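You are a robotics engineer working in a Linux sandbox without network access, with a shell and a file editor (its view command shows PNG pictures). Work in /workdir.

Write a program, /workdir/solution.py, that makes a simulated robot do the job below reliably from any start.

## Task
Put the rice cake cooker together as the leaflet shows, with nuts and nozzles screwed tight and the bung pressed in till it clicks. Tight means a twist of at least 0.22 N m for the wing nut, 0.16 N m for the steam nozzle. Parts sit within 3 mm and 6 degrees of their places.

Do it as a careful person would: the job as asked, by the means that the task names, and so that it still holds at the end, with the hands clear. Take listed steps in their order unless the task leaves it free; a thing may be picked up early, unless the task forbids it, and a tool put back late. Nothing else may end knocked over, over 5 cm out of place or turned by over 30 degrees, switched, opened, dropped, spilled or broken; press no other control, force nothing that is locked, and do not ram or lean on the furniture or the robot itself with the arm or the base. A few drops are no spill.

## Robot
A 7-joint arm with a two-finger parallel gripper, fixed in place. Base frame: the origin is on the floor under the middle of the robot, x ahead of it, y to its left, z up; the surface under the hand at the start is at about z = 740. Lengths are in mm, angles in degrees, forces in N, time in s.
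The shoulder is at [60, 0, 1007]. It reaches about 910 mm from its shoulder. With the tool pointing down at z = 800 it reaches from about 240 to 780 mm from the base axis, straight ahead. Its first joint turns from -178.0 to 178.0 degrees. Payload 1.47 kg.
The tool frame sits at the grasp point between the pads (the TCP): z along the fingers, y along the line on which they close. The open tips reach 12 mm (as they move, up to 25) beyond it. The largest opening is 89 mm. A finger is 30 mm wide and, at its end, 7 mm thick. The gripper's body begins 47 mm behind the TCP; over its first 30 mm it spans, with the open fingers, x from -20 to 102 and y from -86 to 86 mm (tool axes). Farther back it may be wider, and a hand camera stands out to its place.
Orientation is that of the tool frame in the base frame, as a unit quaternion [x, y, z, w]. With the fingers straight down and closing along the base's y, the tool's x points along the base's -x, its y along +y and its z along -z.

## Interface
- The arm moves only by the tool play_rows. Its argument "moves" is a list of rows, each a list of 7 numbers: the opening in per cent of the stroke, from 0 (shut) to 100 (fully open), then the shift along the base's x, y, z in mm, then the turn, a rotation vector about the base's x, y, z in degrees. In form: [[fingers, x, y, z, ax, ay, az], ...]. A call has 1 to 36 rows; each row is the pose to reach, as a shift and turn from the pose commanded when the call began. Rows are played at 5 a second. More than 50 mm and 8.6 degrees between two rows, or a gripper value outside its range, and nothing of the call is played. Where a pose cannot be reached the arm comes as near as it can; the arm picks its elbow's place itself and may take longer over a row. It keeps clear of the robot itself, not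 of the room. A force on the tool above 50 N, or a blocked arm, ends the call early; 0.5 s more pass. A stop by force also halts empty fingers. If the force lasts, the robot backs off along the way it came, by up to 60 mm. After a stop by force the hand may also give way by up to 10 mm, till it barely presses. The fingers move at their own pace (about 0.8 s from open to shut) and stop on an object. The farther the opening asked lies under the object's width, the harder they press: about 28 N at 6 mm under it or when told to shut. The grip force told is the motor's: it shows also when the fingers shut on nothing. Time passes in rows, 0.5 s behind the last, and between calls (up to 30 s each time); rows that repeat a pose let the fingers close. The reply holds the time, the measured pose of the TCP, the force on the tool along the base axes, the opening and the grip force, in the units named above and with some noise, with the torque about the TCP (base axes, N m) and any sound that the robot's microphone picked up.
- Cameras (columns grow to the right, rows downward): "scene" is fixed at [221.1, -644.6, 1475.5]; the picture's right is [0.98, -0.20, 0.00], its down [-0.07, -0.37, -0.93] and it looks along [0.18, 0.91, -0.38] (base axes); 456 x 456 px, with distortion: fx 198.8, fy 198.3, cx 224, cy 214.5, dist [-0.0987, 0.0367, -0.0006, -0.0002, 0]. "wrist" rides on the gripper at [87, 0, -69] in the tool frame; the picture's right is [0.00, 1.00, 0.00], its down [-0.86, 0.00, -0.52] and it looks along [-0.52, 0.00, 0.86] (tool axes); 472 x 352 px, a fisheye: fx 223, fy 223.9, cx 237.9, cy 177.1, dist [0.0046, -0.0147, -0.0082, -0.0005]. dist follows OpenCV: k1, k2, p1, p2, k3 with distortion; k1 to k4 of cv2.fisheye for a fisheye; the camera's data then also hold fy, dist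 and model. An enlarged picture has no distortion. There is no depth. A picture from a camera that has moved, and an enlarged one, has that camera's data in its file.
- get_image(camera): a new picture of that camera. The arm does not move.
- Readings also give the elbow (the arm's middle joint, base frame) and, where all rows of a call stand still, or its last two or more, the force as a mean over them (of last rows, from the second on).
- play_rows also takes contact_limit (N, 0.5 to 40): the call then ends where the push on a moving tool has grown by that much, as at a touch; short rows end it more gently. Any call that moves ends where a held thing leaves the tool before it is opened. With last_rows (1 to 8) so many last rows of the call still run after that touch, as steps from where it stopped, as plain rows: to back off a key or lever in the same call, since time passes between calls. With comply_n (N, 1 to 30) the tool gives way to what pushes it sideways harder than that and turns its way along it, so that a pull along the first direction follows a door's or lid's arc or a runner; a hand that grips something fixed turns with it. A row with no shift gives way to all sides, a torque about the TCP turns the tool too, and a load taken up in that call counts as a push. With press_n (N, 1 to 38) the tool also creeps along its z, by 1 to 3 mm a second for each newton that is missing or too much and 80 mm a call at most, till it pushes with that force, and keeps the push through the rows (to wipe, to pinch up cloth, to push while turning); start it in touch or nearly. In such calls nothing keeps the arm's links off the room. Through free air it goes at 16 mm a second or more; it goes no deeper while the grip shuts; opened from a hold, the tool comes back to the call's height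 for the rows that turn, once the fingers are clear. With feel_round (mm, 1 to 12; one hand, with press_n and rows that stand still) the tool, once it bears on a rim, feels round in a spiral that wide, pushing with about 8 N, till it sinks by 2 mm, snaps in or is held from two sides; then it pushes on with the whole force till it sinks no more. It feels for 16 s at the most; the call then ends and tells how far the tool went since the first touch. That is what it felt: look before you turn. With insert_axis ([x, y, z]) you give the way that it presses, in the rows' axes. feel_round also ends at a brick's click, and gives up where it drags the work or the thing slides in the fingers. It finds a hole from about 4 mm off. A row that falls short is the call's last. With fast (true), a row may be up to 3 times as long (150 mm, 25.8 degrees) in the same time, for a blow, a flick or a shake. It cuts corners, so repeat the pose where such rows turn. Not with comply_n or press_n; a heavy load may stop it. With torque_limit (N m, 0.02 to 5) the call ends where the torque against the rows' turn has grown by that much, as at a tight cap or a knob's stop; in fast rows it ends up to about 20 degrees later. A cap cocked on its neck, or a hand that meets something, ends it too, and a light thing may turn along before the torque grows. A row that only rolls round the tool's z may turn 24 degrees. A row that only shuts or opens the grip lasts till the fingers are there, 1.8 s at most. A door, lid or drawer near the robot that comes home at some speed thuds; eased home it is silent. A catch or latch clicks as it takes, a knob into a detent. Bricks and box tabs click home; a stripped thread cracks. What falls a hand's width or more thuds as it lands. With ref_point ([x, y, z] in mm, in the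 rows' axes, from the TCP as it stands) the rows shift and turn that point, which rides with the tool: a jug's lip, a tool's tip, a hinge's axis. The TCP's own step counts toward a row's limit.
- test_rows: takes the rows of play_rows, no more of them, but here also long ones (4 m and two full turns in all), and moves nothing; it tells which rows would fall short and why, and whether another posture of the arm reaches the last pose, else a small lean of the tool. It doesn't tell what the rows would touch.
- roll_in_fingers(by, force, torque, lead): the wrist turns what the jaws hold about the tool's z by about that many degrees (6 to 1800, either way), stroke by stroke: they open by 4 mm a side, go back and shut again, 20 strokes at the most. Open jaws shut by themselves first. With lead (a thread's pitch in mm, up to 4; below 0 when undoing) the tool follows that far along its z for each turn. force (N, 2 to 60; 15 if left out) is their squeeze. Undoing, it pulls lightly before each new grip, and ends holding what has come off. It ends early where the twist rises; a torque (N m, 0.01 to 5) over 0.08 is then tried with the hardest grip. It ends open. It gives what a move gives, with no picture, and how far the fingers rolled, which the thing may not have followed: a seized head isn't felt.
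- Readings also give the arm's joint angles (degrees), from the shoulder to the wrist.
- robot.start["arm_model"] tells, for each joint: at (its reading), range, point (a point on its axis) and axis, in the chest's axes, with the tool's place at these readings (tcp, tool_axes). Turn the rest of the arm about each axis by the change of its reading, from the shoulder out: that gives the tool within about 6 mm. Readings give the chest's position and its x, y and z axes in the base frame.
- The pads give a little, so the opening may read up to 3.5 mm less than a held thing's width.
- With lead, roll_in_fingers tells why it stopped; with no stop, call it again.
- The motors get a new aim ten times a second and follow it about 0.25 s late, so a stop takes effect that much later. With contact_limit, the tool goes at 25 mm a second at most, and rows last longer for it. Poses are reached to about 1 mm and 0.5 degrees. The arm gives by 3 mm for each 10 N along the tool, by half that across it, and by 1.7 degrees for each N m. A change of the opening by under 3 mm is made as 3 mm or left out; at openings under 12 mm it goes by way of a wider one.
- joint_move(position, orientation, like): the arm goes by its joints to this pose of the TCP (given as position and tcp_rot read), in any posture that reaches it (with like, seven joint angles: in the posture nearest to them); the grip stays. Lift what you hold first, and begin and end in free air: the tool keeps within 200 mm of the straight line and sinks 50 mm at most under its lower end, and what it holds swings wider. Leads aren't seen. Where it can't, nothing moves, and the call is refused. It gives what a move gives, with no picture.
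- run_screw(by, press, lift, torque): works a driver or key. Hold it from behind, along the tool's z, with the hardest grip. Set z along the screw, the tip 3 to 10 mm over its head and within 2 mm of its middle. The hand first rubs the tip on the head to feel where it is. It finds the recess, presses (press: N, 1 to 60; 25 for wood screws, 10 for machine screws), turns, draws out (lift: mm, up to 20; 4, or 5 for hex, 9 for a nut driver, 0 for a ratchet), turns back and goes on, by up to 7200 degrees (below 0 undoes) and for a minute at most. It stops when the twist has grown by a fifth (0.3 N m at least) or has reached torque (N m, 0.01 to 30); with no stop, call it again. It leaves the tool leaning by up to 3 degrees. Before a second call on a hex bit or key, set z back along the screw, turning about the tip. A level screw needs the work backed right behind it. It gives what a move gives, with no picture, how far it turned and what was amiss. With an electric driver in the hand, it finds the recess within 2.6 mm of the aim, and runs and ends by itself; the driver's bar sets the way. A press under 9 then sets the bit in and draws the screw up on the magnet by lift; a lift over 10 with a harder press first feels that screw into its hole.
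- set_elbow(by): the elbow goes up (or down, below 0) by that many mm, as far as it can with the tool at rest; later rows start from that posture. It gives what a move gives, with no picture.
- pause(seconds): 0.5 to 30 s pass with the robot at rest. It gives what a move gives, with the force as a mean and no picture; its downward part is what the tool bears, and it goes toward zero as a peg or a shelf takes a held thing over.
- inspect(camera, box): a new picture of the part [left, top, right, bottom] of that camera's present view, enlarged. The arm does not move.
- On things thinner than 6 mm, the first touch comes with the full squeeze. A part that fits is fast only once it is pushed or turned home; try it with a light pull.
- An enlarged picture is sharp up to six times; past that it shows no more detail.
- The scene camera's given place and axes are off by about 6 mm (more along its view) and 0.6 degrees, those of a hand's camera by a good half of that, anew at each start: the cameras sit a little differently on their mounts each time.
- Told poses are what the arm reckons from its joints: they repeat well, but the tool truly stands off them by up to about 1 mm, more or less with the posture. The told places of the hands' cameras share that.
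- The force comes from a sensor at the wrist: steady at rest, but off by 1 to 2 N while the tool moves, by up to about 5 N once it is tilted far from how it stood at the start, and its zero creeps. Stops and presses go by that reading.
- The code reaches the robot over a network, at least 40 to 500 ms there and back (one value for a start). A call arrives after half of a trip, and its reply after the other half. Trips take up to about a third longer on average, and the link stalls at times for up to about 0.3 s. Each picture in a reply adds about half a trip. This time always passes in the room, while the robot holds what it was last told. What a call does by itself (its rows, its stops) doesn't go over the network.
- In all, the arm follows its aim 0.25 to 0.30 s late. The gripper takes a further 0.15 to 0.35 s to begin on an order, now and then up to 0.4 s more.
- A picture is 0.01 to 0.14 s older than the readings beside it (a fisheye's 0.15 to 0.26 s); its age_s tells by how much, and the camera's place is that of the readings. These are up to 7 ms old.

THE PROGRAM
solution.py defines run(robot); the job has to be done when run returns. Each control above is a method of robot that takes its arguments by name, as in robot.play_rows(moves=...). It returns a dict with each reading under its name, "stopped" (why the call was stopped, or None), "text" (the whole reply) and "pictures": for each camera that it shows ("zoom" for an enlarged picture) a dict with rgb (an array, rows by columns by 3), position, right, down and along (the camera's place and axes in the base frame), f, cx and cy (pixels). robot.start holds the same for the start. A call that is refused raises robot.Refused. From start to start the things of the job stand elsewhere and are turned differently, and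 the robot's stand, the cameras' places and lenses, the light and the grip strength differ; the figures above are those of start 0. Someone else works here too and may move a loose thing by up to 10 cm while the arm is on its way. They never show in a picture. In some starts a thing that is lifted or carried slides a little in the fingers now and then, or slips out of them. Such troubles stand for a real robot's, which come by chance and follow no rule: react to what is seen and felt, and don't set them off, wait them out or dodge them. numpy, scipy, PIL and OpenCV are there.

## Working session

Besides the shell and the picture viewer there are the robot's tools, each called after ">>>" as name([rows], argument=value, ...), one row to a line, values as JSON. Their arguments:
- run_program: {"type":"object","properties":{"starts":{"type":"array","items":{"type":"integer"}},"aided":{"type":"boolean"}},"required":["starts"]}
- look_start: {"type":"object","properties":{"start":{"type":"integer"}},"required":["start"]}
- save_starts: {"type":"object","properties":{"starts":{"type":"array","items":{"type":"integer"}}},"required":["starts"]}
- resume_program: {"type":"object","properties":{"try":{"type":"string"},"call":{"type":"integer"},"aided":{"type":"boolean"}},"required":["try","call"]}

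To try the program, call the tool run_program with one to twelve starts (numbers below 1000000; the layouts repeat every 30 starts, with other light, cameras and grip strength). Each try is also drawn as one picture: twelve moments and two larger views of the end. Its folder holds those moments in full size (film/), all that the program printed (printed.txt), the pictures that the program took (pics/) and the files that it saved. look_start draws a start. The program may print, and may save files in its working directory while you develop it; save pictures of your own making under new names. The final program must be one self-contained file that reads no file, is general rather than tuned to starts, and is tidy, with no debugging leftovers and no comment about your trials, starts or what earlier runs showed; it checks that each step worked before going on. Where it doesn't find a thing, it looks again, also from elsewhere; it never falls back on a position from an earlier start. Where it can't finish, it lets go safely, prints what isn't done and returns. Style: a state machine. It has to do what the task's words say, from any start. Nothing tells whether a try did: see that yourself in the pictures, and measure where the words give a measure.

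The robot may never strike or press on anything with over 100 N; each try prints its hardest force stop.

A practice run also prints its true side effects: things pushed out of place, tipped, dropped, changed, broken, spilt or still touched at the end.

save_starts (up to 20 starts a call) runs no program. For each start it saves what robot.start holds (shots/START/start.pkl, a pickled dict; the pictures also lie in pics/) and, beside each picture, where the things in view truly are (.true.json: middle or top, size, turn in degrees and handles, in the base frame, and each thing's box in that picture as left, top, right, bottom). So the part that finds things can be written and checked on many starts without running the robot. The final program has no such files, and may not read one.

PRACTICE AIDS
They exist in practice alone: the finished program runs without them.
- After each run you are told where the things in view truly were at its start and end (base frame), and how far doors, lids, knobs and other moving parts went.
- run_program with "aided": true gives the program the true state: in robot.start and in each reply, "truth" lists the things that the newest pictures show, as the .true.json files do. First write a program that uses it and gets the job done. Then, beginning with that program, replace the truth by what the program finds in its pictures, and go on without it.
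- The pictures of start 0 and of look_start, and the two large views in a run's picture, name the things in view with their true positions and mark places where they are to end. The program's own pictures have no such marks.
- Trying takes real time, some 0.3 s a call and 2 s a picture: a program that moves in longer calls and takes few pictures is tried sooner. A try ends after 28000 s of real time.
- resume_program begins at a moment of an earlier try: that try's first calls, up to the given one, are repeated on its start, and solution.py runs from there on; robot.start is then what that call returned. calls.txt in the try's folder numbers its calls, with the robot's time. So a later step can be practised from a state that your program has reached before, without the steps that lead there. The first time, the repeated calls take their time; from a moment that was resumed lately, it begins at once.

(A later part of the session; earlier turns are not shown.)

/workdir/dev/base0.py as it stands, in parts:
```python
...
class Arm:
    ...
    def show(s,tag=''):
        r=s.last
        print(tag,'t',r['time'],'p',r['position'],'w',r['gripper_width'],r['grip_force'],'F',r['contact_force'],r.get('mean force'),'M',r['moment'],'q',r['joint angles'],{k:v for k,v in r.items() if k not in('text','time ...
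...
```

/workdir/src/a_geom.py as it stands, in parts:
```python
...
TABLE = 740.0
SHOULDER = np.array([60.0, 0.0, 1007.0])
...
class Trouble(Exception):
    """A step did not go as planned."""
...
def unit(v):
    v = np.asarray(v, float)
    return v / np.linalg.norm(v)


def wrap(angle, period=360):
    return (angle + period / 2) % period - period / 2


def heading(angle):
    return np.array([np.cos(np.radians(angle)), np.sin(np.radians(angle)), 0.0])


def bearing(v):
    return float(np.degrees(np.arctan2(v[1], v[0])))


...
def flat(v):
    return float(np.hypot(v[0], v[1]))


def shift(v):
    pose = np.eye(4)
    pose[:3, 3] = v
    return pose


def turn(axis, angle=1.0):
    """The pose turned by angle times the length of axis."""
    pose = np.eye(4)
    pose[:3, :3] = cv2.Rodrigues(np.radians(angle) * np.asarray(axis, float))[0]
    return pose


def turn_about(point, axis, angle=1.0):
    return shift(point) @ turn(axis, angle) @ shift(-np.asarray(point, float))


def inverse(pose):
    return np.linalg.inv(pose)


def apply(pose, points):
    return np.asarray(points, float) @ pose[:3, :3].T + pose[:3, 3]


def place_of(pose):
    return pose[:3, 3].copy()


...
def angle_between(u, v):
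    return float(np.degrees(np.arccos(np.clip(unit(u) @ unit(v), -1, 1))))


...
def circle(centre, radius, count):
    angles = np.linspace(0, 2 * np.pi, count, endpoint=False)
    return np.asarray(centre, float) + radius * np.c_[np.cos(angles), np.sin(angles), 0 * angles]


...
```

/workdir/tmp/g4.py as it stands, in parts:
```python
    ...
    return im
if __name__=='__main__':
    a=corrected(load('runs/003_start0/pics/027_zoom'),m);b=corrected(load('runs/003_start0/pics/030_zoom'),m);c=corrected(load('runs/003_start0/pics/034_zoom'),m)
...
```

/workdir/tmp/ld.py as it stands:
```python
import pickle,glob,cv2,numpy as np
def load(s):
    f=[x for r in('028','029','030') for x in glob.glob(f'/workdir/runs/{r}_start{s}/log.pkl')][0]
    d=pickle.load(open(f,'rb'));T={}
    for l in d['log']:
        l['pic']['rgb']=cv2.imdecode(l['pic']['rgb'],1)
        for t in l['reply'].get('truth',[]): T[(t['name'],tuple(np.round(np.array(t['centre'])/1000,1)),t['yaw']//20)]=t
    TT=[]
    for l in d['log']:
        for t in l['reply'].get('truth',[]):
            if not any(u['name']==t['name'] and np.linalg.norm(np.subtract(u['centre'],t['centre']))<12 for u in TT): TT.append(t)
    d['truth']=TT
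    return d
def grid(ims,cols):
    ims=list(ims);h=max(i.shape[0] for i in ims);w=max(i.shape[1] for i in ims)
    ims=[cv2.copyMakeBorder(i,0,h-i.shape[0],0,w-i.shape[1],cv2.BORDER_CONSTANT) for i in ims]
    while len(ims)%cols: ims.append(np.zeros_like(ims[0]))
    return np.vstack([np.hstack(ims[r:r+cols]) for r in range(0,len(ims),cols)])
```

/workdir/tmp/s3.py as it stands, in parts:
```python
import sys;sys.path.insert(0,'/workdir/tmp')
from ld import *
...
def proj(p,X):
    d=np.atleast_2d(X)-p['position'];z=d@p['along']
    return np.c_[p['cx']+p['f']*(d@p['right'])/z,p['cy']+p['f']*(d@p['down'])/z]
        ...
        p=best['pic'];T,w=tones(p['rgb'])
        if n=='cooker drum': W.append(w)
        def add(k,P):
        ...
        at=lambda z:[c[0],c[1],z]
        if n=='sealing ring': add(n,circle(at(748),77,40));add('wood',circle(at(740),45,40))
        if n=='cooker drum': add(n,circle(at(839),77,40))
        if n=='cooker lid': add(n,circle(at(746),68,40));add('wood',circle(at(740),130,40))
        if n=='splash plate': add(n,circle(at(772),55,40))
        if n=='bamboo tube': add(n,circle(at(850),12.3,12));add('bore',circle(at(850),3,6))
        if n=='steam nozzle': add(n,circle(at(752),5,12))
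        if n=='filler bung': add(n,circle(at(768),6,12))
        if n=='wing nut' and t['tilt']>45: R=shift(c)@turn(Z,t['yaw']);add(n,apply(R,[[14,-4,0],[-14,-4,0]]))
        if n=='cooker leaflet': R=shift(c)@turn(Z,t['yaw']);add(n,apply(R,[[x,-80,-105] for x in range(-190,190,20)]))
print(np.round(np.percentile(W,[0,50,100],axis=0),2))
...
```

```bash
cd /workdir; cat > src/b_parts.py <<'E'


# ---------------------------------------------------------------- the parts and the hand

def turned(*profile, at=(0, 0)):
    """Points of a convex solid of revolution, from (radius, height) pairs."""
    return np.vstack([circle([*at, z], r, 36 if r > 30 else 20) for r, z in profile])


def block(xs, ys, zs, step=1000):
    """Points on the faces of a box."""
    grids = [np.linspace(min(a), max(a), int(np.ceil(np.ptp(a) / step)) + 1) for a in (xs, ys, zs)]
    points = np.stack(np.meshgrid(*grids), -1).reshape(-1, 3)
    return points[((points == points.min(0)) | (points == points.max(0))).any(1)]


def rim(radius, z, at=(0, 0)):
    """A round edge, as rows of a point and a tangent."""
    spokes = circle([0, 0, 0], 1, int(12 + radius))
    return np.c_[spokes * radius + [*at, z], np.cross(Z, spokes)]


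def ridge(a, b, count):
    """A straight edge, as rows of a point and a tangent."""
    a, b = np.array(a, float), np.array(b, float)
    return np.c_[a + (np.arange(count)[:, None] + 0.5) / count * (b - a), np.tile(unit(b - a), (count, 1))]


def ears(half_width, reach, z):
    return [edge for s in (-1, 1) for edge in (
        ridge([-half_width + 2, s * reach, z], [half_width - 2, s * reach, z], 6),
        ridge([-half_width, s * 91, z], [-half_width, s * (reach - 2), z], 6),
        ridge([half_width, s * 91, z], [half_width, s * (reach - 2), z], 6))]


class Kind:
    """A part's shape, in a frame with the origin under its middle and z up.

    solids are convex pieces, rims are sharp edges seen from above, outlined picks the
    solids whose silhouettes count as edges, mark is the (inner radius, outer radius,
    height) of the patch of its tone that gives it away, and tilts are the ways it can rest.
    """

    def __init__(self, name, tone, mark, solids, rims=(), outlined=slice(None), tilts=(0,), period=0):
        self.name, self.tone, self.mark, self.solids, self.period = name, tone, mark, solids, period
        self.rims = np.vstack([np.zeros((0, 6)), *rims])
        self.outlined = solids[outlined]
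        self.points = np.vstack(solids)
        self.middle = np.array([0, 0, self.points[:, 2].max() / 2])
        self.radius = np.linalg.norm(self.points - self.middle, axis=1).max()
        self.tilts = tilts

    def resting(self, point, yaw=0.0, tilt=0.0):
        """Its pose on the table with its middle over point; if it lies, its top points along yaw."""
        pose = turn(Z, yaw) @ turn(Y, tilt) @ shift(-self.middle)
        return shift([point[0], point[1], TABLE - apply(pose, self.points)[:, 2].min()]) @ pose


WING = [(8.3, 3.5), (17, 8), (19.7, 15.7), (17, 22.5), (11.2, 21.3), (7, 11)]
STUDS = [(0, -100), (0, 100)]
SPIGOTS = [(-50, 0), (0, 0), (50, 0)]
FILLER = (-112, 0)

DRUM = Kind(
    "drum", "grey", (68, 86, 99),
    [*(turned((3.8, 107), (3.8, 119), at=at) for at in STUDS), turned((72, 0), (72, 96)), turned((86, 96), (86, 100)),
     *(block((-11, 11), (s * 88, s * 110), (94, 98)) for s in (-1, 1)), turned((14, 55), (14, 99), at=FILLER),
     block((-100, -72), (-8, 8), (55, 75)), *(block((72, 120), (0, s * 32), (60, 85)) for s in (-1, 1))],
    [rim(86, 99.3), rim(68, 103), rim(14, 99, FILLER), rim(8.5, 99, FILLER), *ears(11, 110, 98)],
    slice(0, 2), period=360)
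PLATE = Kind(
    "splash plate", "grey", (15, 65, 32),
    [turned((9.7, 77), (9.7, 92)), turned((2.8, 32), (2.8, 77)), turned((65, 0), (65, 32))],
    [rim(65, 32)], slice(0, 2))
RING = Kind("sealing ring", "red", (70, 85, 8), [turned((85, 0), (85, 8))], [rim(85, 8), rim(70, 8)], slice(0, 0))
LID = Kind(
    "lid", "grey", (0, 86, 4),
    [*(turned((11, 12), (11, 22.7), at=at) for at in SPIGOTS), *(turned((5.7, 23), (5.7, 30), at=at) for at in SPIGOTS),
     turned((86, 0), (86, 3)), turned((70, 3), (50, 8), (20, 11)),
     *(block((-13, 13), (s * 86, s * 112), (0, 3)) for s in (-1, 1))],
    [rim(86, 3), *ears(13, 112, 3), *(rim(4.4, 3, at) for at in STUDS), *(rim(2.5, 30, at) for at in SPIGOTS)],
    slice(0, 3), period=180)
NUT = Kind(
    "wing nut", "grey", (0, 15, 10),
    [turned((8.5, 0), (8.5, 11)), *(np.array([(x, s * r, z) for r, z in WING for x in (-2.2, 2.2)]) for s in (-1, 1))],
    tilts=(0, 90), period=180)
NOZZLE = Kind(
    "steam nozzle", "brass", (0, 13, 12),
    [turned((13, 0), (13, 13.5)), turned((9.5, 13.5), (9.5, 30), (5.7, 40))], tilts=(0, 101.5))
BUNG = Kind(
    "bung", "tan", (0, 12, 24),
    [turned((8.5, 0), (8.5, 12)), turned((13, 12), (13, 27), (10, 30))], tilts=(0, 90, 180))
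TUBE = Kind(
    "bamboo tube", "purple", (0, 16, 55),
    [turned((14.5, 0), (14.5, 110))], [rim(14.5, 110), rim(10, 110)], tilts=(0, 90))
COUNTS = {DRUM: 1, RING: 1, LID: 1, PLATE: 1, TUBE: 3, NOZZLE: 3, BUNG: 1, NUT: 2}


class Thing:
    """A part where it is believed to be."""

    def __init__(self, kind, pose):
        self.kind, self.pose = kind, pose

    @property
    def middle(self):
        return apply(self.pose, self.kind.middle)

    @property
    def tilt(self):
        return angle_between(self.pose[:3, 2], Z)

    @property
    def yaw(self):
        return bearing(self.pose[:3, 1]) - 90

    def solids(self):
        return [apply(self.pose, solid) for solid in self.kind.solids]

    def posts(self):
        """Upright cylinders round its solids, as rows of x, y, radius, bottom, top."""
        rows = []
        for points in self.solids():
            low, high = points.min(0), points.max(0)
            centre = (low + high)[:2] / 2
            rows.append([*centre, np.linalg.norm(points[:, :2] - centre, axis=1).max(), low[2], high[2]])
        return np.array(rows)


class Leaflet:
    """The card that leans back on the table; its frame has x along the foot and y toward the back."""
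    HALF_WIDTH, HEIGHT, LEAN_BACK, DEPTH = 210, 266, 134, 193

    def __init__(self, pose):
        self.pose = pose

    def solids(self):
        side = [(0, 0), (self.LEAN_BACK, self.HEIGHT), (self.DEPTH, 0)]
        return [apply(self.pose, [(s * self.HALF_WIDTH, y, z) for y, z in side for s in (-1, 1)])]

    def distances(self, points):
        x, y, z = apply(inverse(self.pose), points).T
        face = (z * self.LEAN_BACK - y * self.HEIGHT) / np.hypot(self.LEAN_BACK, self.HEIGHT)
        return np.max([np.abs(x) - self.HALF_WIDTH, face, z - self.HEIGHT], axis=0)


CAMERA_PLACE = np.array([87.0, 0.0, -69.0])
CAMERA_AXIS = unit([-0.5174, 0.0, 0.8558])
STROKE = 88.8


def finger_reach(opening):
    """How far the tips stand beyond the TCP."""
    return float(np.interp(opening, [0, 20, 40, 60, 75, STROKE], [24.3, 25, 24, 21, 17, 12]))


def finger_solids(opening):
    tip, inner = finger_reach(opening), opening / 2
    return [solid for s in (-1, 1) for solid in (
        block((-15, 15), (s * inner, s * (inner + 7)), (tip - 13, tip), 7.5),
        block((-15, 15), (s * inner, s * (inner + 14)), (tip - 36, tip - 13), 8),
        block((-15, 15), (s * inner, s * (inner + 24)), (tip - 52, tip - 36), 10),
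        block((-18, 18), (s * inner, s * (inner + 38)), (tip - 85, tip - 52), 12))]


BODY_SOLIDS = [block((-25, 25), (-52, 52), (-75, -45), 13), block((-38, 38), (-52, 52), (-150, -75), 15),
               block((-57, -33), (-18, 18), (-118, -78), 12)]
CAMERA_SOLIDS = [block((76, 110), (-15, 15), (-98, -62), 12), block((38, 96), (-12, 12), (-150, -98), 13)]


def hand_points(opening):
    return np.vstack(finger_solids(opening) + BODY_SOLIDS + CAMERA_SOLIDS)
E
cat > src/c_vision.py <<'E'


# ---------------------------------------------------------------- pictures

def ramp(values, low, high):
    return np.clip((values - low) / (high - low), 0, 1)


def log_tones(rgb):
    """Per pixel: red over green, blue over green, and brightness, all as logarithms."""
    red, green, blue = cv2.split(np.log(cv2.GaussianBlur(rgb.astype(np.float32), (0, 0), 0.8) + 6))
    return np.dstack([red - green, blue - green, green])


def wood_tone(tones, near=None):
    """The commonest brown in a picture, sought near a known one if there is one."""
    tones = tones[::3, ::3].reshape(-1, 3)
    tones = tones[tones[:, 2] > 3.3]
    if near is None:
        brown = (tones[:, 0] - tones[:, 1] > 0.45) & (tones[:, 0] > 0.18) & (tones[:, 1] < -0.15)
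        near = np.median(tones[brown], axis=0)
    close = np.linalg.norm(tones[:, :2] - near[:2], axis=1) < 0.13
    return np.median(tones[close], axis=0) if close.mean() > 0.04 else near


class Lens:
    """What is learnt about the wrist camera: how it sits on its mount, and its colour of wood."""

    def __init__(self, start):
        shot = start["pictures"]["wrist"]
        self.focus, self.centre = shot["f"], np.array([shot["cx"], shot["cy"]])
        self.size = np.array(shot["rgb"].shape[1::-1])
        self.wood = wood_tone(log_tones(shot["rgb"]))
        self.mount = np.zeros(6)
        tool = shift(start["position"])
        tool[:3, :3] = Rotation.from_quat(start["tcp_rot"]).as_matrix()
        self.on_tool = inverse(tool) @ camera_pose(shot)

    def box(self, tool, points):
        """The square of the fisheye's view that takes in these points, as far as it can."""
        x, y, z = apply(inverse(tool @ self.on_tool), points).T
        spread = np.hypot(x, y) + 1e-9
        pixels = self.centre + np.c_[x, y] * (self.focus * np.arctan2(spread, z) / spread)[:, None]
        low, high = np.maximum(pixels.min(0), 0), np.minimum(pixels.max(0), self.size)
        half = np.clip((high - low).max() / 2, 40, 150)
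        centre = np.clip((low + high) / 2, half, self.size - half)
        return [int(v) for v in (*(centre - half), *(centre + half))]


def camera_pose(shot):
    pose = shift(shot["position"])
    pose[:3, :3] = Rotation.from_matrix(np.array([shot["right"], shot["down"], shot["along"]]).T).as_matrix()
    return pose


def nudge(values):
    """A small change of pose: three shifts, then a rotation vector."""
    return shift(values[:3]) @ turn(values[3:])


class Picture:
    """An enlarged wrist picture, split into the tones of the parts."""

    def __init__(self, shot, lens, tool, opening):
        self.lens, self.tool, self.told = lens, tool, camera_pose(shot)
        self.matrix = np.array([[shot["f"], 0, shot["cx"]], [0, shot["f"], shot["cy"]], [0, 0, 1]])
        self.rgb = shot["rgb"]
        self.smooth = cv2.GaussianBlur(np.sqrt(self.rgb.astype(np.float32) * 255), (0, 0), 0.8)
        tones = log_tones(self.rgb)
        red, blue, light = cv2.split((tones - wood_tone(tones, lens.wood)).astype(np.float32))
        wood = (1 - ramp(np.hypot(red, 0.8 * blue), 0.13, 0.22)) * ramp(light, -1.1, -0.7)
        self.tones = {
            "wood": wood,
            "grey": ramp(-red, 0.15, 0.27) * ramp(blue, 0.07, 0.17) * ramp(light, -0.9, -0.4),
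            "red": ramp(red, 0.17, 0.3) * ramp(blue, -0.2, -0.1),
            "brass": ramp(-blue, 0.17, 0.33),
            "tan": ramp(-red, 0.08, 0.16) * ramp(-np.abs(blue + 0.02), -0.2, -0.12) * ramp(light, 0.15, 0.45),
            "purple": ramp(blue, 0.3, 0.45) * ramp(red, -0.28, -0.18) * ramp(light, -1.6, -1.2),
            "other": 1 - wood}
        self.fingers = self.cover([apply(tool, solid) for solid in finger_solids(opening) + BODY_SOLIDS], 3)

    @property
    def camera(self):
        return self.told @ nudge(self.lens.mount)

    def project(self, points, camera=None):
        seen = apply(inverse(self.camera if camera is None else camera), points)
        return (seen / np.maximum(seen[:, 2:], 5) @ self.matrix.T)[:, :2]

    def cover(self, solids, margin):
        """1 where the solids, grown by margin mm, are seen."""
        mask = np.zeros(self.rgb.shape[:2], np.uint8)
        for points in solids:
            depths = apply(inverse(self.camera), points)[:, 2]
            if (depths > 10).sum() > 2:
                hull = cv2.convexHull(np.round(self.project(points[depths > 10])).astype(np.int32))
                cv2.fillConvexPoly(mask, hull, 1)
                cv2.polylines(mask, [hull], True, 1, 1 + int(2 * margin * self.matrix[0, 0] / max(depths.mean(), 80)))
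        return mask

    def open_view(self, others, margin=3):
        """1 where neither the hand nor those things are in the picture."""
        solids = [solid for thing in others for solid in thing.solids()]
        return 1 - (self.fingers | self.cover(solids, margin)).astype(np.float32)

    def from_above(self, layer, grid, height):
        """The layer laid onto a level grid at that height, and 0 off the picture."""
        plane = np.array([[grid.cell, 0, grid.corner[0]], [0, grid.cell, grid.corner[1]], [0, 0, height], [0, 0, 1]])
        seen = inverse(self.camera)[:3] @ plane
        columns, rows = grid.size
        ahead = seen[2, 0] * np.arange(columns) + seen[2, 1] * np.arange(rows)[:, None] + seen[2, 2] > 0
        flags = cv2.INTER_LINEAR | cv2.WARP_INVERSE_MAP
        return cv2.warpPerspective(layer, self.matrix @ seen, grid.size, flags=flags) * ahead

    def find_edges(self, points, tangents, reach):
        """The nearest strong edge across each point, within reach pixels: places, normals, strengths."""
        pixels = self.project(points)
        along = self.project(points + 0.1 * tangents) - pixels
        along /= np.linalg.norm(along, axis=1, keepdims=True) + 1e-12
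        normals = np.c_[along[:, 1], -along[:, 0]]
        offsets = np.arange(-reach - 1, reach + 1.01, 0.5)
        line = pixels[:, None] + offsets[:, None] * normals[:, None]
        profile = sum(cv2.remap(self.smooth, (line + k * along[:, None]).astype(np.float32), None, cv2.INTER_LINEAR,
                                borderMode=cv2.BORDER_REPLICATE) for k in (-1.5, 0, 1.5)) / 3
        slope = np.linalg.norm(profile[:, 2:] - profile[:, :-2], axis=2)
        before, middle, after, offsets = slope[:, :-2], slope[:, 1:-1], slope[:, 2:], offsets[2:-2]
        peaks = middle * (middle >= after) * (middle > before)
        best = np.arange(len(points)), np.argmax(peaks * np.exp(-(offsets / reach) ** 2), axis=1)
        curve = np.minimum(before[best] - 2 * middle[best] + after[best], -1e-6)
        found = offsets[best[1]] + np.clip(0.25 * (before[best] - after[best]) / curve, -0.5, 0.5)
        return pixels + found[:, None] * normals, normals, peaks[best]


class Grid:
    """Square cells on a level plane."""

    def __init__(self, centre, half_sizes, cell):
        counts = np.ceil(np.broadcast_to(half_sizes, 2) / cell).astype(int)
        self.cell, self.size = cell, tuple(int(n) for n in 2 * counts + 1)
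        self.corner = np.asarray(centre[:2], float) - counts * cell

    def cells(self, points):
        return (np.asarray(points)[..., :2] - self.corner) / self.cell

    def peak(self, scores):
        _, score, _, cell = cv2.minMaxLoc(scores)
        return score, np.array([*(self.corner + np.array(cell) * self.cell), TABLE])

    def annulus(self, inner, outer):
        steps = np.arange(-int(outer / self.cell), int(outer / self.cell) + 1) * self.cell
        radii = np.hypot(steps, steps[:, None])
        kernel = ((radii >= inner) & (radii <= outer)).astype(np.float32)
        return kernel / kernel.sum()


def correlate(layer, kernel):
    return cv2.filter2D(layer, -1, kernel, borderType=cv2.BORDER_CONSTANT)


# ---------------------------------------------------------------- fitting shapes to pictures

def in_sight(points, eye, posts):
    """Whether the line from each point to the eye passes all the posts."""
    if not len(posts):
        return np.ones(len(points), bool)
    way = eye - points
    centre = posts[:, :2] - points[:, None, :2]
    enter = np.maximum((posts[:, 3] + 0.3 - points[:, 2:]) / way[:, 2:], 0)
    leave = np.minimum((posts[:, 4] - 1.2 - points[:, 2:]) / way[:, 2:], 1)
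    nearest = np.einsum("pqk,pk->pq", centre, way[:, :2]) / (way[:, :2] ** 2).sum(1, keepdims=True).clip(1e-6)
    gaps = np.linalg.norm(np.clip(nearest, enter, leave)[..., None] * way[:, None, :2] - centre, axis=2)
    return ~((enter < leave) & (gaps < posts[:, 2] - 0.5)).any(1)


def outline(picture, solids):
    """The solids' joint silhouette, as rows of a point and a tangent."""
    corners = [picture.project(points).astype(np.float32) for points in solids]
    orders = [cv2.convexHull(pixels, returnPoints=False).ravel() for pixels in corners]
    hulls = [pixels[order] for pixels, order in zip(corners, orders)]
    rows = [np.zeros((0, 6))]
    for points, order, own in zip(solids, orders, hulls):
        for a, b in zip(points[order], np.roll(points[order], -1, axis=0)):
            edge = ridge(a, b, max(1, int(np.linalg.norm(b - a) / 2)))
            rows.append(edge[[all(hull is own or cv2.pointPolygonTest(hull, tuple(pixel), True) < -1.5 for hull in hulls)
                              for pixel in picture.project(edge[:, :3])]])
    return np.vstack(rows)


def visible_edges(picture, things, others):
    """The things' edges that the picture should show, and their share of all edges."""
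    eye, shown, total = place_of(picture.camera), [], 0
    for thing in things:
        rims = thing.kind.rims if thing.tilt < 45 else thing.kind.rims[:0]
        rims = np.c_[apply(thing.pose, rims[:, :3]), rims[:, 3:] @ thing.pose[:3, :3].T]
        edges = np.vstack([rims, outline(picture, [apply(thing.pose, solid) for solid in thing.kind.outlined])])
        posts = [other.posts() for other in [*things, *others] if other is not thing]
        shown.append(edges[in_sight(edges[:, :3], eye, np.vstack([np.zeros((0, 5)), *posts]))])
        total += len(edges)
    edges = np.vstack(shown)
    columns, rows = np.round(picture.project(edges[:, :3])).astype(int).T
    height, width = picture.fingers.shape
    inside = (columns > 3) & (columns < width - 4) & (rows > 3) & (rows < height - 4)
    edges = edges[inside][picture.fingers[rows[inside], columns[inside]] == 0]
    return edges, len(edges) / total


def fit_edges(pictures, things, others, spreads, reaches=(4, 2.5, 1.5, 1), frame=None, calibrate=False):
    """Moves the things, as one body, onto their edges in the pictures.

    spreads says how far they may move along and round each axis of frame; reaches are the
    search widths in mm. With calibrate the camera's mount is fitted too. Returns the share
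    of the visible edge points that found an edge, and how many these were.
    """
    lens = pictures[0].lens
    frame = shift(things[0].middle) if frame is None else frame
    spreads = np.r_[spreads, np.array([4, 4, 4, 0.5, 0.5, 0.5]) * calibrate]
    free, values = spreads > 0, np.zeros(12)
    poses, mount = [thing.pose for thing in things], lens.mount

    def motion(values):
        return frame @ nudge(values[:6]) @ inverse(frame)

    def misses(chosen):
        trial = values.copy()
        trial[free] = chosen
        move = motion(trial) @ inverse(motion(values))
        return np.concatenate([0.3 * chosen / spreads[free]] + [
            ((picture.project(apply(move, points), picture.told @ nudge(mount + trial[6:])) - found) * normals).sum(1) / scale
            for picture, points, found, normals, scale in matches])

    for reach in reaches:
        matches, expected = [], 0
        for picture in pictures:
            edges, _ = visible_edges(picture, things, others)
            if len(edges):
                scale = picture.matrix[0, 0] / np.linalg.norm(edges[:, :3].mean(0) - place_of(picture.camera))
                found, normals, strengths = picture.find_edges(edges[:, :3], edges[:, 3:], max(2.0, reach * scale))
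                strong = strengths > 4
                matches.append((picture, edges[strong, :3], found[strong], normals[strong], scale))
                expected += len(edges)
        if sum(len(match[1]) for match in matches) < 12:
            return 0.0, 0
        result = least_squares(misses, values[free], loss="cauchy", f_scale=reach / 4, max_nfev=12)
        values[free] = result.x
        lens.mount = mount + values[6:]
        for thing, pose in zip(things, poses):
            thing.pose = motion(values) @ pose
    hits = int((np.abs(result.fun[free.sum():]) < 0.6 * reaches[-1]).sum())
    return hits / expected, hits


ON_TABLE = (10, 10, 0, 0, 0, 15)


def evidence(picture, kind):
    """How much each pixel looks like a small part of that kind."""
    if kind is TUBE:
        return picture.tones["other"] * (1 - picture.tones["grey"])
    return np.maximum(picture.tones[kind.tone], 0.5 * picture.tones["other"])


def match_silhouette(pictures, kind, point, reach, others):
    """The resting pose within reach of point whose silhouette suits the pictures best, and its score."""
    grid, best = Grid(point, reach + 1.6 * kind.radius + 8, 1.0), (-1.0, None)
    stencil = Grid(point, 1.6 * kind.radius + 6, 1.0)
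    within = Grid(point, reach + 1.6 * kind.radius + 8, 1.0).cells(point)
    near = np.hypot(np.arange(grid.size[0]) - within[0], np.arange(grid.size[1])[:, None] - within[1]) <= reach
    views = [(picture, (evidence(picture, kind) - 0.4) * picture.open_view(others), picture.open_view(others))
             for picture in pictures]
    for tilt in kind.tilts:
        height = apply(kind.resting(point, 0, tilt), kind.middle)[2]
        layers = [(place_of(picture.camera), picture.from_above(layer, grid, height), picture.from_above(seen, grid, height))
                  for picture, layer, seen in views]
        period = kind.period if tilt % 180 == 0 else 360
        for yaw in np.arange(0, max(period, 1), 10):
            solids = Thing(kind, kind.resting(point, yaw, tilt)).solids()
            total, weight = 0, 0
            for eye, layer, seen in layers:
                mask = np.zeros(stencil.size[::-1], np.uint8)
                for points in solids:
                    shadow = eye + (points - eye) * (eye[2] - height) / (eye[2] - points[:, 2:])
                    cv2.fillConvexPoly(mask, cv2.convexHull(np.round(16 * stencil.cells(shadow) - 0.5).astype(np.int32)), 1, shift=4)
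                inside = mask.astype(np.float32)
                band = cv2.dilate(inside, cv2.getStructuringElement(cv2.MORPH_ELLIPSE, (11, 11))) - inside
                total = total + correlate(layer, inside / inside.sum() - band / band.sum())
                weight = weight + correlate(seen, (inside / inside.sum() + band / band.sum()) / 2)
            score, found = grid.peak(total / np.maximum(weight, 0.8) * near)
            if score > best[0]:
                best = score, Thing(kind, kind.resting(found, yaw, tilt))
    return best


def match_yaw(pictures, things):
    """Turns the things round the first one's axis until its ears, filler and handle show."""
    first = things[0]
    ends = [(0, s * y, 3 if first.kind is LID else 98) for s in (-1, 1) for y in (94, 98, 102, 106)]
    spots = np.array([(x + dx, y, z) for x, y, z in ends for dx in (-8, 0, 8)], float)
    if first.kind is DRUM:
        spots = np.vstack([spots, circle([*FILLER, 99], 11, 20)])
    views = [(picture, picture.tones["grey"] - picture.tones["wood"], picture.open_view([])) for picture in pictures]

    def score(yaw):
        total = 0
        for picture, layer, seen in views:
            for side, weight in ((0, 1), (-14, -0.5), (14, -0.5)):
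                pixels = picture.project(apply(first.pose @ turn(Z, yaw + side), spots)).astype(np.float32)[None]
                total += weight * cv2.remap(layer * seen, pixels, None, cv2.INTER_LINEAR).sum()
        return total

    move = turn_about(place_of(first.pose), Z, max(np.arange(0, first.kind.period, 2), key=score))
    for thing in things:
        thing.pose = move @ thing.pose


# ---------------------------------------------------------------- the table as a whole

TABLE_GRID = Grid((350, 0), (750, 1100), 3.0)


def mosaic(pictures, tone, height, others=()):
    """The tone on a level plane, averaged over the pictures, and how well each cell was seen."""
    total = weight = 0
    for picture in pictures:
        rows, columns = np.indices(picture.fingers.shape)
        rays = np.dstack([columns, rows, np.ones_like(rows)]) @ (picture.camera[:3, :3] @ inverse(picture.matrix)).T
        steep = (np.clip(-rays[..., 2] / np.linalg.norm(rays, axis=2), 0, 1) ** 4).astype(np.float32)
        seen = picture.open_view(others, 6) * steep
        total = total + picture.from_above(picture.tones[tone] * seen, TABLE_GRID, height)
        weight = weight + picture.from_above(seen, TABLE_GRID, height)
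    return total / np.maximum(weight, 0.1), weight


def table_top(pictures):
    """The cells of the table, whatever stands on it, and those where bare wood was seen."""
    wood = (mosaic(pictures, "wood", TABLE)[0] > 0.6).astype(np.uint8)
    wood = cv2.morphologyEx(wood, cv2.MORPH_OPEN, np.ones((3, 3), np.uint8))
    solid = cv2.morphologyEx(wood, cv2.MORPH_OPEN, np.ones((13, 13), np.uint8))
    contours = cv2.findContours(solid, cv2.RETR_EXTERNAL, cv2.CHAIN_APPROX_SIMPLE)[0]
    if not contours:
        raise Trouble("the table is not in view")
    top = np.zeros_like(wood)
    cv2.fillConvexPoly(top, cv2.convexHull(max(contours, key=cv2.contourArea)), 1)
    return top, wood & top


def find_leaflet(pictures):
    """The leaflet, by its foot: a straight pale edge with wood before it and at both ends."""
    coarse = [cv2.resize(mosaic(pictures, tone, TABLE)[0], None, fx=0.5, fy=0.5, interpolation=cv2.INTER_AREA)
              for tone in ("grey", "wood")]
    cell, half = 2 * TABLE_GRID.cell, Leaflet.HALF_WIDTH
    steps = np.arange(-46, 47) * cell
    rows, columns = np.indices(coarse[0].shape)
    places = np.dstack([columns, rows]) * cell + TABLE_GRID.corner + cell / 4
    best = 0.0, None
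    for yaw in np.arange(-180, 180, 3):
        along, back = heading(yaw)[:2], heading(yaw + 90)[:2]
        x, y = (steps * way[0] + steps[:, None] * way[1] for way in (along, back))
        patches = ((np.abs(x) < half) & (y > 0) & (y < 36), (np.abs(x) < half) & (y < 0) & (y > -36),
                   (np.abs(np.abs(x) - half - 30) < 25) & (np.abs(y) < 15))
        card, before, ends = (patch.astype(np.float32) / patch.sum() for patch in patches)
        scores = (correlate(coarse[0], card) + correlate(coarse[1], before + ends)) / 3
        _, score, _, (column, row) = cv2.minMaxLoc(scores * ((places - SHOULDER[:2]) @ back > 400))
        if score > best[0]:
            best = score, Leaflet(shift([*places[row, column], TABLE]) @ turn(Z, yaw))
    return best[1] if best[0] > 0.7 else None


def find_disc(pictures, kind, foot, others, top):
    """The best place for a big round part with its foot at that height, and its score."""
    inner, outer, height = kind.mark
    scores = correlate(mosaic(pictures, kind.tone, foot + height, others)[0], TABLE_GRID.annulus(inner + 2, outer - 2))
    scores -= correlate(mosaic(pictures, kind.tone, foot + height)[0], TABLE_GRID.annulus(outer + 4, outer + 16))
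    return TABLE_GRID.peak(scores * top)


def best_views(pictures, point, others, count=2):
    """The pictures that show the point most nearly from above."""
    def merit(picture):
        pixels = picture.project(circle(point, 25, 12)).astype(np.float32)[None]
        share = cv2.remap(picture.open_view(others), pixels, None, cv2.INTER_NEAREST).mean()
        return share * unit(place_of(picture.camera) - point)[2] ** 3

    merits = [merit(picture) for picture in pictures]
    return [pictures[k] for k in np.argsort(merits)[::-1][:count] if merits[k] >= 0.5 * max(merits)]


def find_small(pictures, kind, count, others, top):
    """Up to count small parts of a kind: blobs of its tone, checked by their silhouettes."""
    _, outer, height = kind.mark
    layer = mosaic(pictures, kind.tone, TABLE + height, others)[0]
    scores = (correlate(layer, TABLE_GRID.annulus(0, outer)) - correlate(layer, TABLE_GRID.annulus(outer + 12, outer + 24))) * top
    found = []
    for _ in range(count + 3):
        score, point = TABLE_GRID.peak(scores)
        if score < 0.06:
            break
        cv2.circle(scores, tuple(int(c) for c in np.round(TABLE_GRID.cells(point))), int(30 / TABLE_GRID.cell), 0, -1)
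        solid = [thing for thing in others if isinstance(thing, Thing)]
        views = best_views(pictures, point + Z * height, others)
        found.append((*match_silhouette(views, kind, point, 30 if kind is TUBE else 12, others), score))
    kept = []
    for score, thing, blob in sorted(found, key=lambda pair: -pair[0]):
        DEBUG.append((kind.name, round(score, 2), round(blob, 2), np.round(thing.middle)))
        if score > 0.3 and all(flat(thing.middle - other.middle) > 22 for other in kept):
            kept.append(thing)
    return kept[:count]
E
cat > tmp/t1.py <<'E'
import sys,time;sys.path.insert(0,'/workdir/tmp')
from ld import *
for f in('a_geom','b_parts','c_vision'): exec(open(f'/workdir/src/{f}.py').read())
DEBUG=[]
NAMES={'cooker drum':DRUM,'splash plate':PLATE,'sealing ring':RING,'cooker lid':LID,'bamboo tube':TUBE,'wing nut':NUT,'steam nozzle':NOZZLE,'filler bung':BUNG}
def toolof(r):
    T=shift(r['position']);T[:3,:3]=Rotation.from_quat(r['tcp_rot']).as_matrix();return T
def pics(s,tag):
    d=load(s);st=pickle.load(open(f'/workdir/shots/{s}/start.pkl','rb'));lens=Lens(st)
    last=None;P={}
    for l in d['log']:
        if 'position' in l['reply']: last=l['reply']
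        if l['tag'] in tag: P.setdefault(l['tag'],[]).append(Picture(l['pic'],lens,toolof(last),88.8))
    return d,lens,P
def err(t,truth):
    c=t.middle if t.kind is not DRUM else apply(t.pose,[-3.2,0,60])
    u=min([u for u in truth if NAMES.get(u['name']) is t.kind],key=lambda u:np.linalg.norm(c-u['centre']))
    return np.round(c-u['centre'],1),round(wrap(t.yaw-u['yaw']+(90 if t.kind is NUT else 0),t.kind.period),1) if t.kind.period else None,round(t.tilt-u['tilt'])
if __name__=='__main__':
  for s in map(int,sys.argv[1:]):
    t0=time.time();d,lens,P=pics(s,('survey2',));P=P['survey2'];DEBUG.clear()
    top,wood=table_top(P);L=find_leaflet(P);others=[L] if L else []
    u=[t for t in d['truth'] if t['name']=='cooker leaflet']
    out=[f'{s}: leaflet '+(str(np.round(apply(L.pose,[0,96.5,133])[:2]-u[0]['centre'][:2]))+' %d'%(bearing(L.pose[:3,0])-u[0]['yaw']) if u and L else str(L is not None))]
    things=[]
    for k in(DRUM,RING,LID,PLATE):
        sc,p=find_disc(P,k,TABLE,others,top);t=Thing(k,k.resting(p))
        V=best_views(P,t.middle,[],3)
        if k.period: match_yaw(V,[t])
        others.append(t);things.append(t);e=err(t,d['truth']);out.append('%s %.2f %.0f %s'%(k.name[:4],sc,flat(e[0]),e[1]))
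    for k in(TUBE,NOZZLE,BUNG,NUT):
        F=find_small(P,k,COUNTS[k],others,top);others+=F
        out.append(k.name[-4:]+' '+str([(round(flat(err(t,d['truth'])[0])),)+((err(t,d['truth'])[2],) if abs(err(t,d['truth'])[2])>3 else ()) for t in F]).replace(',)','').replace('(','')+str([round(x[1],2) for x in DEBUG if x[0]==k.name]))
    print(' | '.join(out),'%.1fs'%(time.time()-t0))
E
python tmp/t1.py $(seq 0 19)
```

```text
Traceback (most recent call last):
  File "/workdir/tmp/t1.py", line 21, in <module>
    t0=time.time();d,lens,P=pics(s,('survey2',));P=P['survey2'];DEBUG.clear()
                            ~~~~^^^^^^^^^^^^^^^^
  File "/workdir/tmp/t1.py", line 13, in pics
    if l['tag'] in tag: P.setdefault(l['tag'],[]).append(Picture(l['pic'],lens,toolof(last),88.8))
                                                                               ~~~~~~^^^^^^
  File "/workdir/tmp/t1.py", line 7, in toolof
    T=shift(r['position']);T[:3,:3]=Rotation.from_quat(r['tcp_rot']).as_matrix();return T
            ~^^^^^^^^^^^^
TypeError: 'NoneType' object is not subscriptable
```

```bash
cd /workdir; python - <<'E'
import re
s=open('src/c_vision.py').read()
s=s.replace('''    def __init__(self, shot, lens, tool, opening):
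        self.lens, self.tool, self.told = lens, tool, camera_pose(shot)
''','''    def __init__(self, shot, lens, opening):
        self.lens, self.told = lens, camera_pose(shot)
        self.tool = self.told @ inverse(lens.on_tool)
''').replace("apply(tool, solid) for solid in finger","apply(self.tool, solid) for solid in finger")
open('src/c_vision.py','w').write(s)
s=open('tmp/t1.py').read().replace("lens,toolof(last),88.8","lens,88.8")
open('tmp/t1.py','w').write(s)
E
python tmp/t1.py $(seq 0 19)
```

```text
0: leaflet [ 11. -14.] 2 | drum 0.88 5 -1.0 | seal 0.97 2 None | lid 0.85 4 0.0 | spla 0.96 3 None | tube [2, 4, 4][0.62, 0.5, 0.46] | zzle [2, 1, 5][0.82, 0.75, 0.75, 0.3, 0.3, 0.27] | bung [2][0.78, 0.09, 0.06, 0.04] |  nut [395, 4][0.62, 0.6, 0.49, 0.44, 0.27] 8.9s
1: leaflet [-5. -2.] -1 | drum 0.90 1 -1.0 | seal 0.95 4 None | lid 0.85 4 -1.0 | spla 0.97 3 None | tube [4][0.57] | zzle [2, 0, 3][0.69, 0.67, 0.55, 0.43, 0.29, 0.23] | bung [1][0.71, 0.24, 0.22, 0.17] |  nut [1, 0][0.72, 0.66, 0.3, 0.29, 0.27] 7.4s
2: leaflet [-1. -4.] 1 | drum 0.85 2 1.0 | seal 0.98 3 None | lid 0.86 4 1.0 | spla 0.95 4 None | tube [1, 2, 0][0.47, 0.44, 0.41] | zzle [4, 4, 7][0.65, 0.62, 0.56, 0.41, 0.35, 0.3] | bung [3][0.62, 0.27, 0.06] |  nut [2, 661][0.56, 0.47, 0.45, 0.28, 0.28] 8.4s
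3: leaflet [-2.  4.] 1 | drum 0.73 3 1.0 | seal 0.65 6 None | lid 0.81 1 0.0 | spla 0.88 1 None | tube [6, 6, 10][0.66, 0.63, 0.57, 0.48, 0.47] | zzle [9, 10, 8][0.73, 0.67, 0.56, 0.42, 0.26, 0.21] | bung [6, 180)][0.68, 0.06, 0.05, 0.05] |  nut [9, 8][0.65, 0.54, 0.36, 0.27, 0.22] 10.0s
4: leaflet [ 3. -2.] 1 | drum 0.83 3 1.0 | seal 0.92 5 None | lid 0.84 4 1.0 | spla 0.95 5 None | tube [4, 4][0.62, 0.59, 0.58, 0.56] | zzle [4, 4, 6][0.74, 0.71, 0.67, 0.42, 0.25, 0.25] | bung [4, 180)][0.82, 0.33, 0.26, 0.24] |  nut [4, 6][0.61, 0.61, 0.56, 0.53, 0.38] 9.3s
5: leaflet [ 8. -3.] -2 | drum 0.78 12 -1.0 | seal 0.96 8 None | lid 0.63 515 -10.0 | spla 0.31 521 None | tube [][] | zzle [9, 853, 769][0.68, 0.43, 0.4, 0.33, 0.32, 0.25] | bung [7][0.65, 0.4, 0.18, 0.08] |  nut [9, 722][0.64, 0.37, 0.3, 0.27, 0.26] 5.7s
6: leaflet [ 1. -6.] 0 | drum 0.87 4 0.0 | seal 0.07 152 None | lid 0.87 3 0.0 | spla 0.37 930 None | tube [4, 2][0.43, 0.35, 0.28] | zzle [5, 3][0.66, 0.64, 0.22, 0.2, 0.18, 0.17] | bung [][0.16, 0.11, 0.1, 0.04] |  nut [4][0.55, 0.27, 0.25, 0.18, 0.15] 8.4s
7: leaflet [-1.  3.] 1 | drum 0.85 2 0.0 | seal 0.74 4 None | lid 0.88 3 0.0 | spla 0.99 4 None | tube [4, 1][0.69, 0.41] | zzle [2, 2, 282][0.67, 0.47, 0.42, 0.38, 0.32, 0.29] | bung [1, 180)][0.75, 0.13, 0.09, 0.07] |  nut [4, 531, -90)][0.4, 0.38, 0.38, 0.28, 0.06] 7.3s
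8: leaflet [0. 0.] 0 | drum 0.88 0 1.0 | seal 0.98 2 None | lid 0.87 1 1.0 | spla 0.96 2 None | tube [4, 4][0.49, 0.4, 0.27] | zzle [1, 1, 1][0.69, 0.51, 0.44, 0.42, 0.33, 0.32] | bung [1][0.67, 0.24, 0.16, 0.05] |  nut [1, 2][0.52, 0.46, 0.29, 0.28, 0.24] 9.0s
9: leaflet True | drum 0.85 4 -1.0 | seal 0.96 4 None | lid 0.86 3 0.0 | spla 0.94 4 None | tube [4, 7, 9][0.55, 0.52, 0.52, 0.42] | zzle [4, 4, 3][0.56, 0.54, 0.36, 0.36, 0.33, 0.31] | bung [4][0.71, 0.1, 0.1, 0.1] |  nut [4, 555][0.59, 0.44, 0.35, 0.23, 0.23] 9.9s
10: leaflet [5. 2.] -1 | drum 0.29 308 178.0 | seal 0.01 680 None | lid 0.27 404 -18.0 | spla 0.20 994 None | tube [11][0.43, 0.19] | zzle [502, 610, 553][0.38, 0.37, 0.34, 0.32, 0.31, 0.3] | bung [][0.26, 0.18, 0.15, 0.07] |  nut [272, -90), 278][0.6, 0.35, 0.31, 0.31, 0.27] 8.7s
11: leaflet [  6. -13.] 2 | drum 0.89 5 -1.0 | seal 0.98 4 None | lid 0.88 5 1.0 | spla 0.96 6 None | tube [3, 5, 6][0.62, 0.6, 0.59, 0.54] | zzle [4, 5, 2][0.78, 0.74, 0.65, 0.35, 0.27, 0.27] | bung [4][0.65, 0.14, 0.08, 0.06] |  nut [4, 4][0.62, 0.56, 0.28, 0.27, 0.27] 8.3s
12: leaflet [ 5. -3.] -1 | drum 0.89 1 0.0 | seal 0.99 2 None | lid 0.87 0 1.0 | spla 0.97 2 None | tube [3, 4, 3][0.59, 0.49, 0.41] | zzle [2, 1, 1][0.75, 0.72, 0.7, 0.36, 0.31, 0.25] | bung [2][0.66, 0.17, 0.13, 0.12] |  nut [2, 2][0.63, 0.52, 0.3, 0.28, 0.27] 7.8s
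13: leaflet [ 163. -621.] -89 | drum 0.90 1 -1.0 | seal 0.93 2 None | lid 0.65 504 -81.0 | spla 0.36 221 None | tube [4][0.36] | zzle [2, 3, 7][0.82, 0.81, 0.64, 0.38, 0.37, 0.19] | bung [3][0.59, 0.15, 0.11, 0.07] |  nut [3, 460][0.67, 0.42, 0.34, 0.23, 0.2] 7.0s
14: leaflet [ 1. -7.] 0 | drum 0.85 4 -0.0 | seal 0.92 3 None | lid 0.84 3 -0.0 | spla 0.91 5 None | tube [2, 6, 5][0.56, 0.55, 0.52, 0.44, 0.44] | zzle [4, 2, 2][0.63, 0.59, 0.59, 0.32, 0.2, 0.18] | bung [1][0.76, 0.06, 0.04, 0.04] |  nut [4, 4][0.58, 0.48, 0.37, 0.25, 0.18] 10.3s
15: leaflet [ 1. -5.] -1 | drum 0.80 4 0.0 | seal 0.90 5 None | lid 0.77 8 0.0 | spla 0.88 5 None | tube [14][0.35, 0.3, 0.25] | zzle [6, 7, 10][0.69, 0.57, 0.56, 0.34, 0.32, 0.24] | bung [6][0.59, 0.27, 0.16, 0.14] |  nut [690, 6][0.38, 0.33, 0.33, 0.29, 0.27] 8.8s
16: leaflet [ 2. -3.] 1 | drum 0.82 2 -1.0 | seal 0.07 145 None | lid 0.84 2 0.0 | spla 0.91 4 None | tube [4][0.46, 0.25, 0.23] | zzle [5, 491, 435][0.62, 0.35, 0.35, 0.35, 0.35, 0.31] | bung [][0.22, 0.21, 0.17, 0.15] |  nut [2][0.46, 0.26, 0.22, 0.2, 0.03] 9.3s
17: leaflet [ 4. -1.] -1 | drum 0.28 23 10.0 | seal 0.01 638 None | lid 0.87 5 1.0 | spla 0.34 918 None | tube [1][0.52] | zzle [4, 2][0.77, 0.66, 0.26, 0.24, 0.23, 0.23] | bung [][0.21, 0.16, 0.16, 0.15] |  nut [412, -90)][0.55, 0.26, 0.24, 0.24, 0.21] 7.2s
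18: leaflet [1. 4.] -2 | drum 0.86 3 179.0 | seal 0.91 5 None | lid 0.87 3 0.0 | spla 0.95 6 None | tube [1, 5, 7][0.56, 0.37, 0.36, 0.32, 0.32] | zzle [4, 2, 3][0.82, 0.67, 0.61, 0.2, 0.17, 0.16] | bung [4][0.62, 0.34, 0.17, 0.1] |  nut [3, 5][0.54, 0.51, 0.44, 0.39, 0.25] 9.7s
19: leaflet [ 8. -6.] 1 | drum 0.88 4 -1.0 | seal 0.94 3 None | lid 0.86 3 1.0 | spla 0.97 3 None | tube [6, 6, 4][0.51, 0.47, 0.37] | zzle [4, 2, 4][0.76, 0.75, 0.7, 0.37, 0.31, 0.23] | bung [5][0.76, 0.14, 0.07, 0.04] |  nut [4, 519][0.67, 0.45, 0.35, 0.28, 0.28] 8.2s
```

```bash
cd /workdir; cat > tmp/t2.py <<'E'
exec(open('/workdir/tmp/t1.py').read().split("if __name__")[0])
ims=[]
for s in map(int,sys.argv[1:]):
    d,lens,P=pics(s,('survey2',));P=P['survey2'];print(s,np.round(lens.wood,2),[np.round(wood_tone(log_tones(p.rgb),lens.wood),2) for p in P])
    top,wood=table_top(P)
    im=np.dstack([mosaic(P,'grey',TABLE)[0],mosaic(P,'wood',TABLE)[0],top*.5+mosaic(P,'red',TABLE)[0]*.5])
    ims.append((im*255).astype(np.uint8))
cv2.imwrite('tmp/a.png',grid(ims,4))
E
python tmp/t2.py 5 6 10 13 16 17 1 15
```

```text
5 [ 0.31 -0.26  4.36] [array([ 0.3 , -0.29,  4.74], dtype=float32), array([ 0.29, -0.28,  4.66], dtype=float32), array([ 0.29, -0.24,  4.46], dtype=float32), array([ 0.31, -0.27,  4.44], dtype=float32), array([ 0.34, -0.33,  4.34], dtype=float32), array([ 0.31, -0.26,  4.36], dtype=float32)]
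6 [ 0.51 -0.5   4.62] [array([ 0.52, -0.52,  4.65], dtype=float32), array([ 0.5 , -0.5 ,  4.58], dtype=float32), array([ 0.49, -0.44,  4.49], dtype=float32), array([ 0.49, -0.46,  4.47], dtype=float32), array([ 0.52, -0.51,  4.54], dtype=float32), array([ 0.51, -0.5 ,  4.62], dtype=float32)]
10 [ 0.41 -0.4   4.37] [array([ 0.43, -0.43,  4.41], dtype=float32), array([ 0.42, -0.41,  4.29], dtype=float32), array([ 0.41, -0.38,  4.26], dtype=float32), array([ 0.42, -0.37,  4.29], dtype=float32), array([ 0.43, -0.39,  4.39], dtype=float32), array([ 0.41, -0.4 ,  4.37], dtype=float32)]
13 [ 0.34 -0.32  4.46] [array([ 0.32, -0.37,  4.83], dtype=float32), array([ 0.33, -0.34,  4.68], dtype=float32), array([ 0.32, -0.31,  4.61], dtype=float32), array([ 0.33, -0.33,  4.49], dtype=float32), array([ 0.37, -0.38,  4.53], dtype=float32), array([ 0.34, -0.32,  4.46], dtype=float32)]
16 [ 0.37 -0.35  4.24] [array([ 0.38, -0.37,  4.14], dtype=float32), array([ 0.36, -0.34,  4.1 ], dtype=float32), array([ 0.36, -0.33,  4.11], dtype=float32), array([ 0.35, -0.32,  4.11], dtype=float32), array([ 0.36, -0.32,  4.21], dtype=float32), array([ 0.37, -0.35,  4.24], dtype=float32)]
17 [ 0.47 -0.43  4.41] [array([ 0.47, -0.43,  4.41], dtype=float32), array([ 0.47, -0.44,  4.43], dtype=float32), array([ 0.46, -0.43,  4.29], dtype=float32), array([ 0.45, -0.42,  4.26], dtype=float32), array([ 0.46, -0.45,  4.39], dtype=float32), array([ 0.48, -0.47,  4.36], dtype=float32)]
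1 [ 0.4  -0.37  4.56] [array([ 0.42, -0.41,  4.48], dtype=float32), array([ 0.39, -0.36,  4.48], dtype=float32), array([ 0.39, -0.36,  4.58], dtype=float32), array([ 0.4 , -0.39,  4.58], dtype=float32), array([ 0.41, -0.41,  4.69], dtype=float32), array([ 0.4 , -0.37,  4.56], dtype=float32)]
15 [ 0.49 -0.46  4.37] [array([ 0.51, -0.5 ,  4.48], dtype=float32), array([ 0.49, -0.49,  4.41], dtype=float32), array([ 0.48, -0.47,  4.43], dtype=float32), array([ 0.47, -0.44,  4.47], dtype=float32), array([ 0.46, -0.42,  4.47], dtype=float32), array([ 0.48, -0.44,  4.47], dtype=float32)]
```

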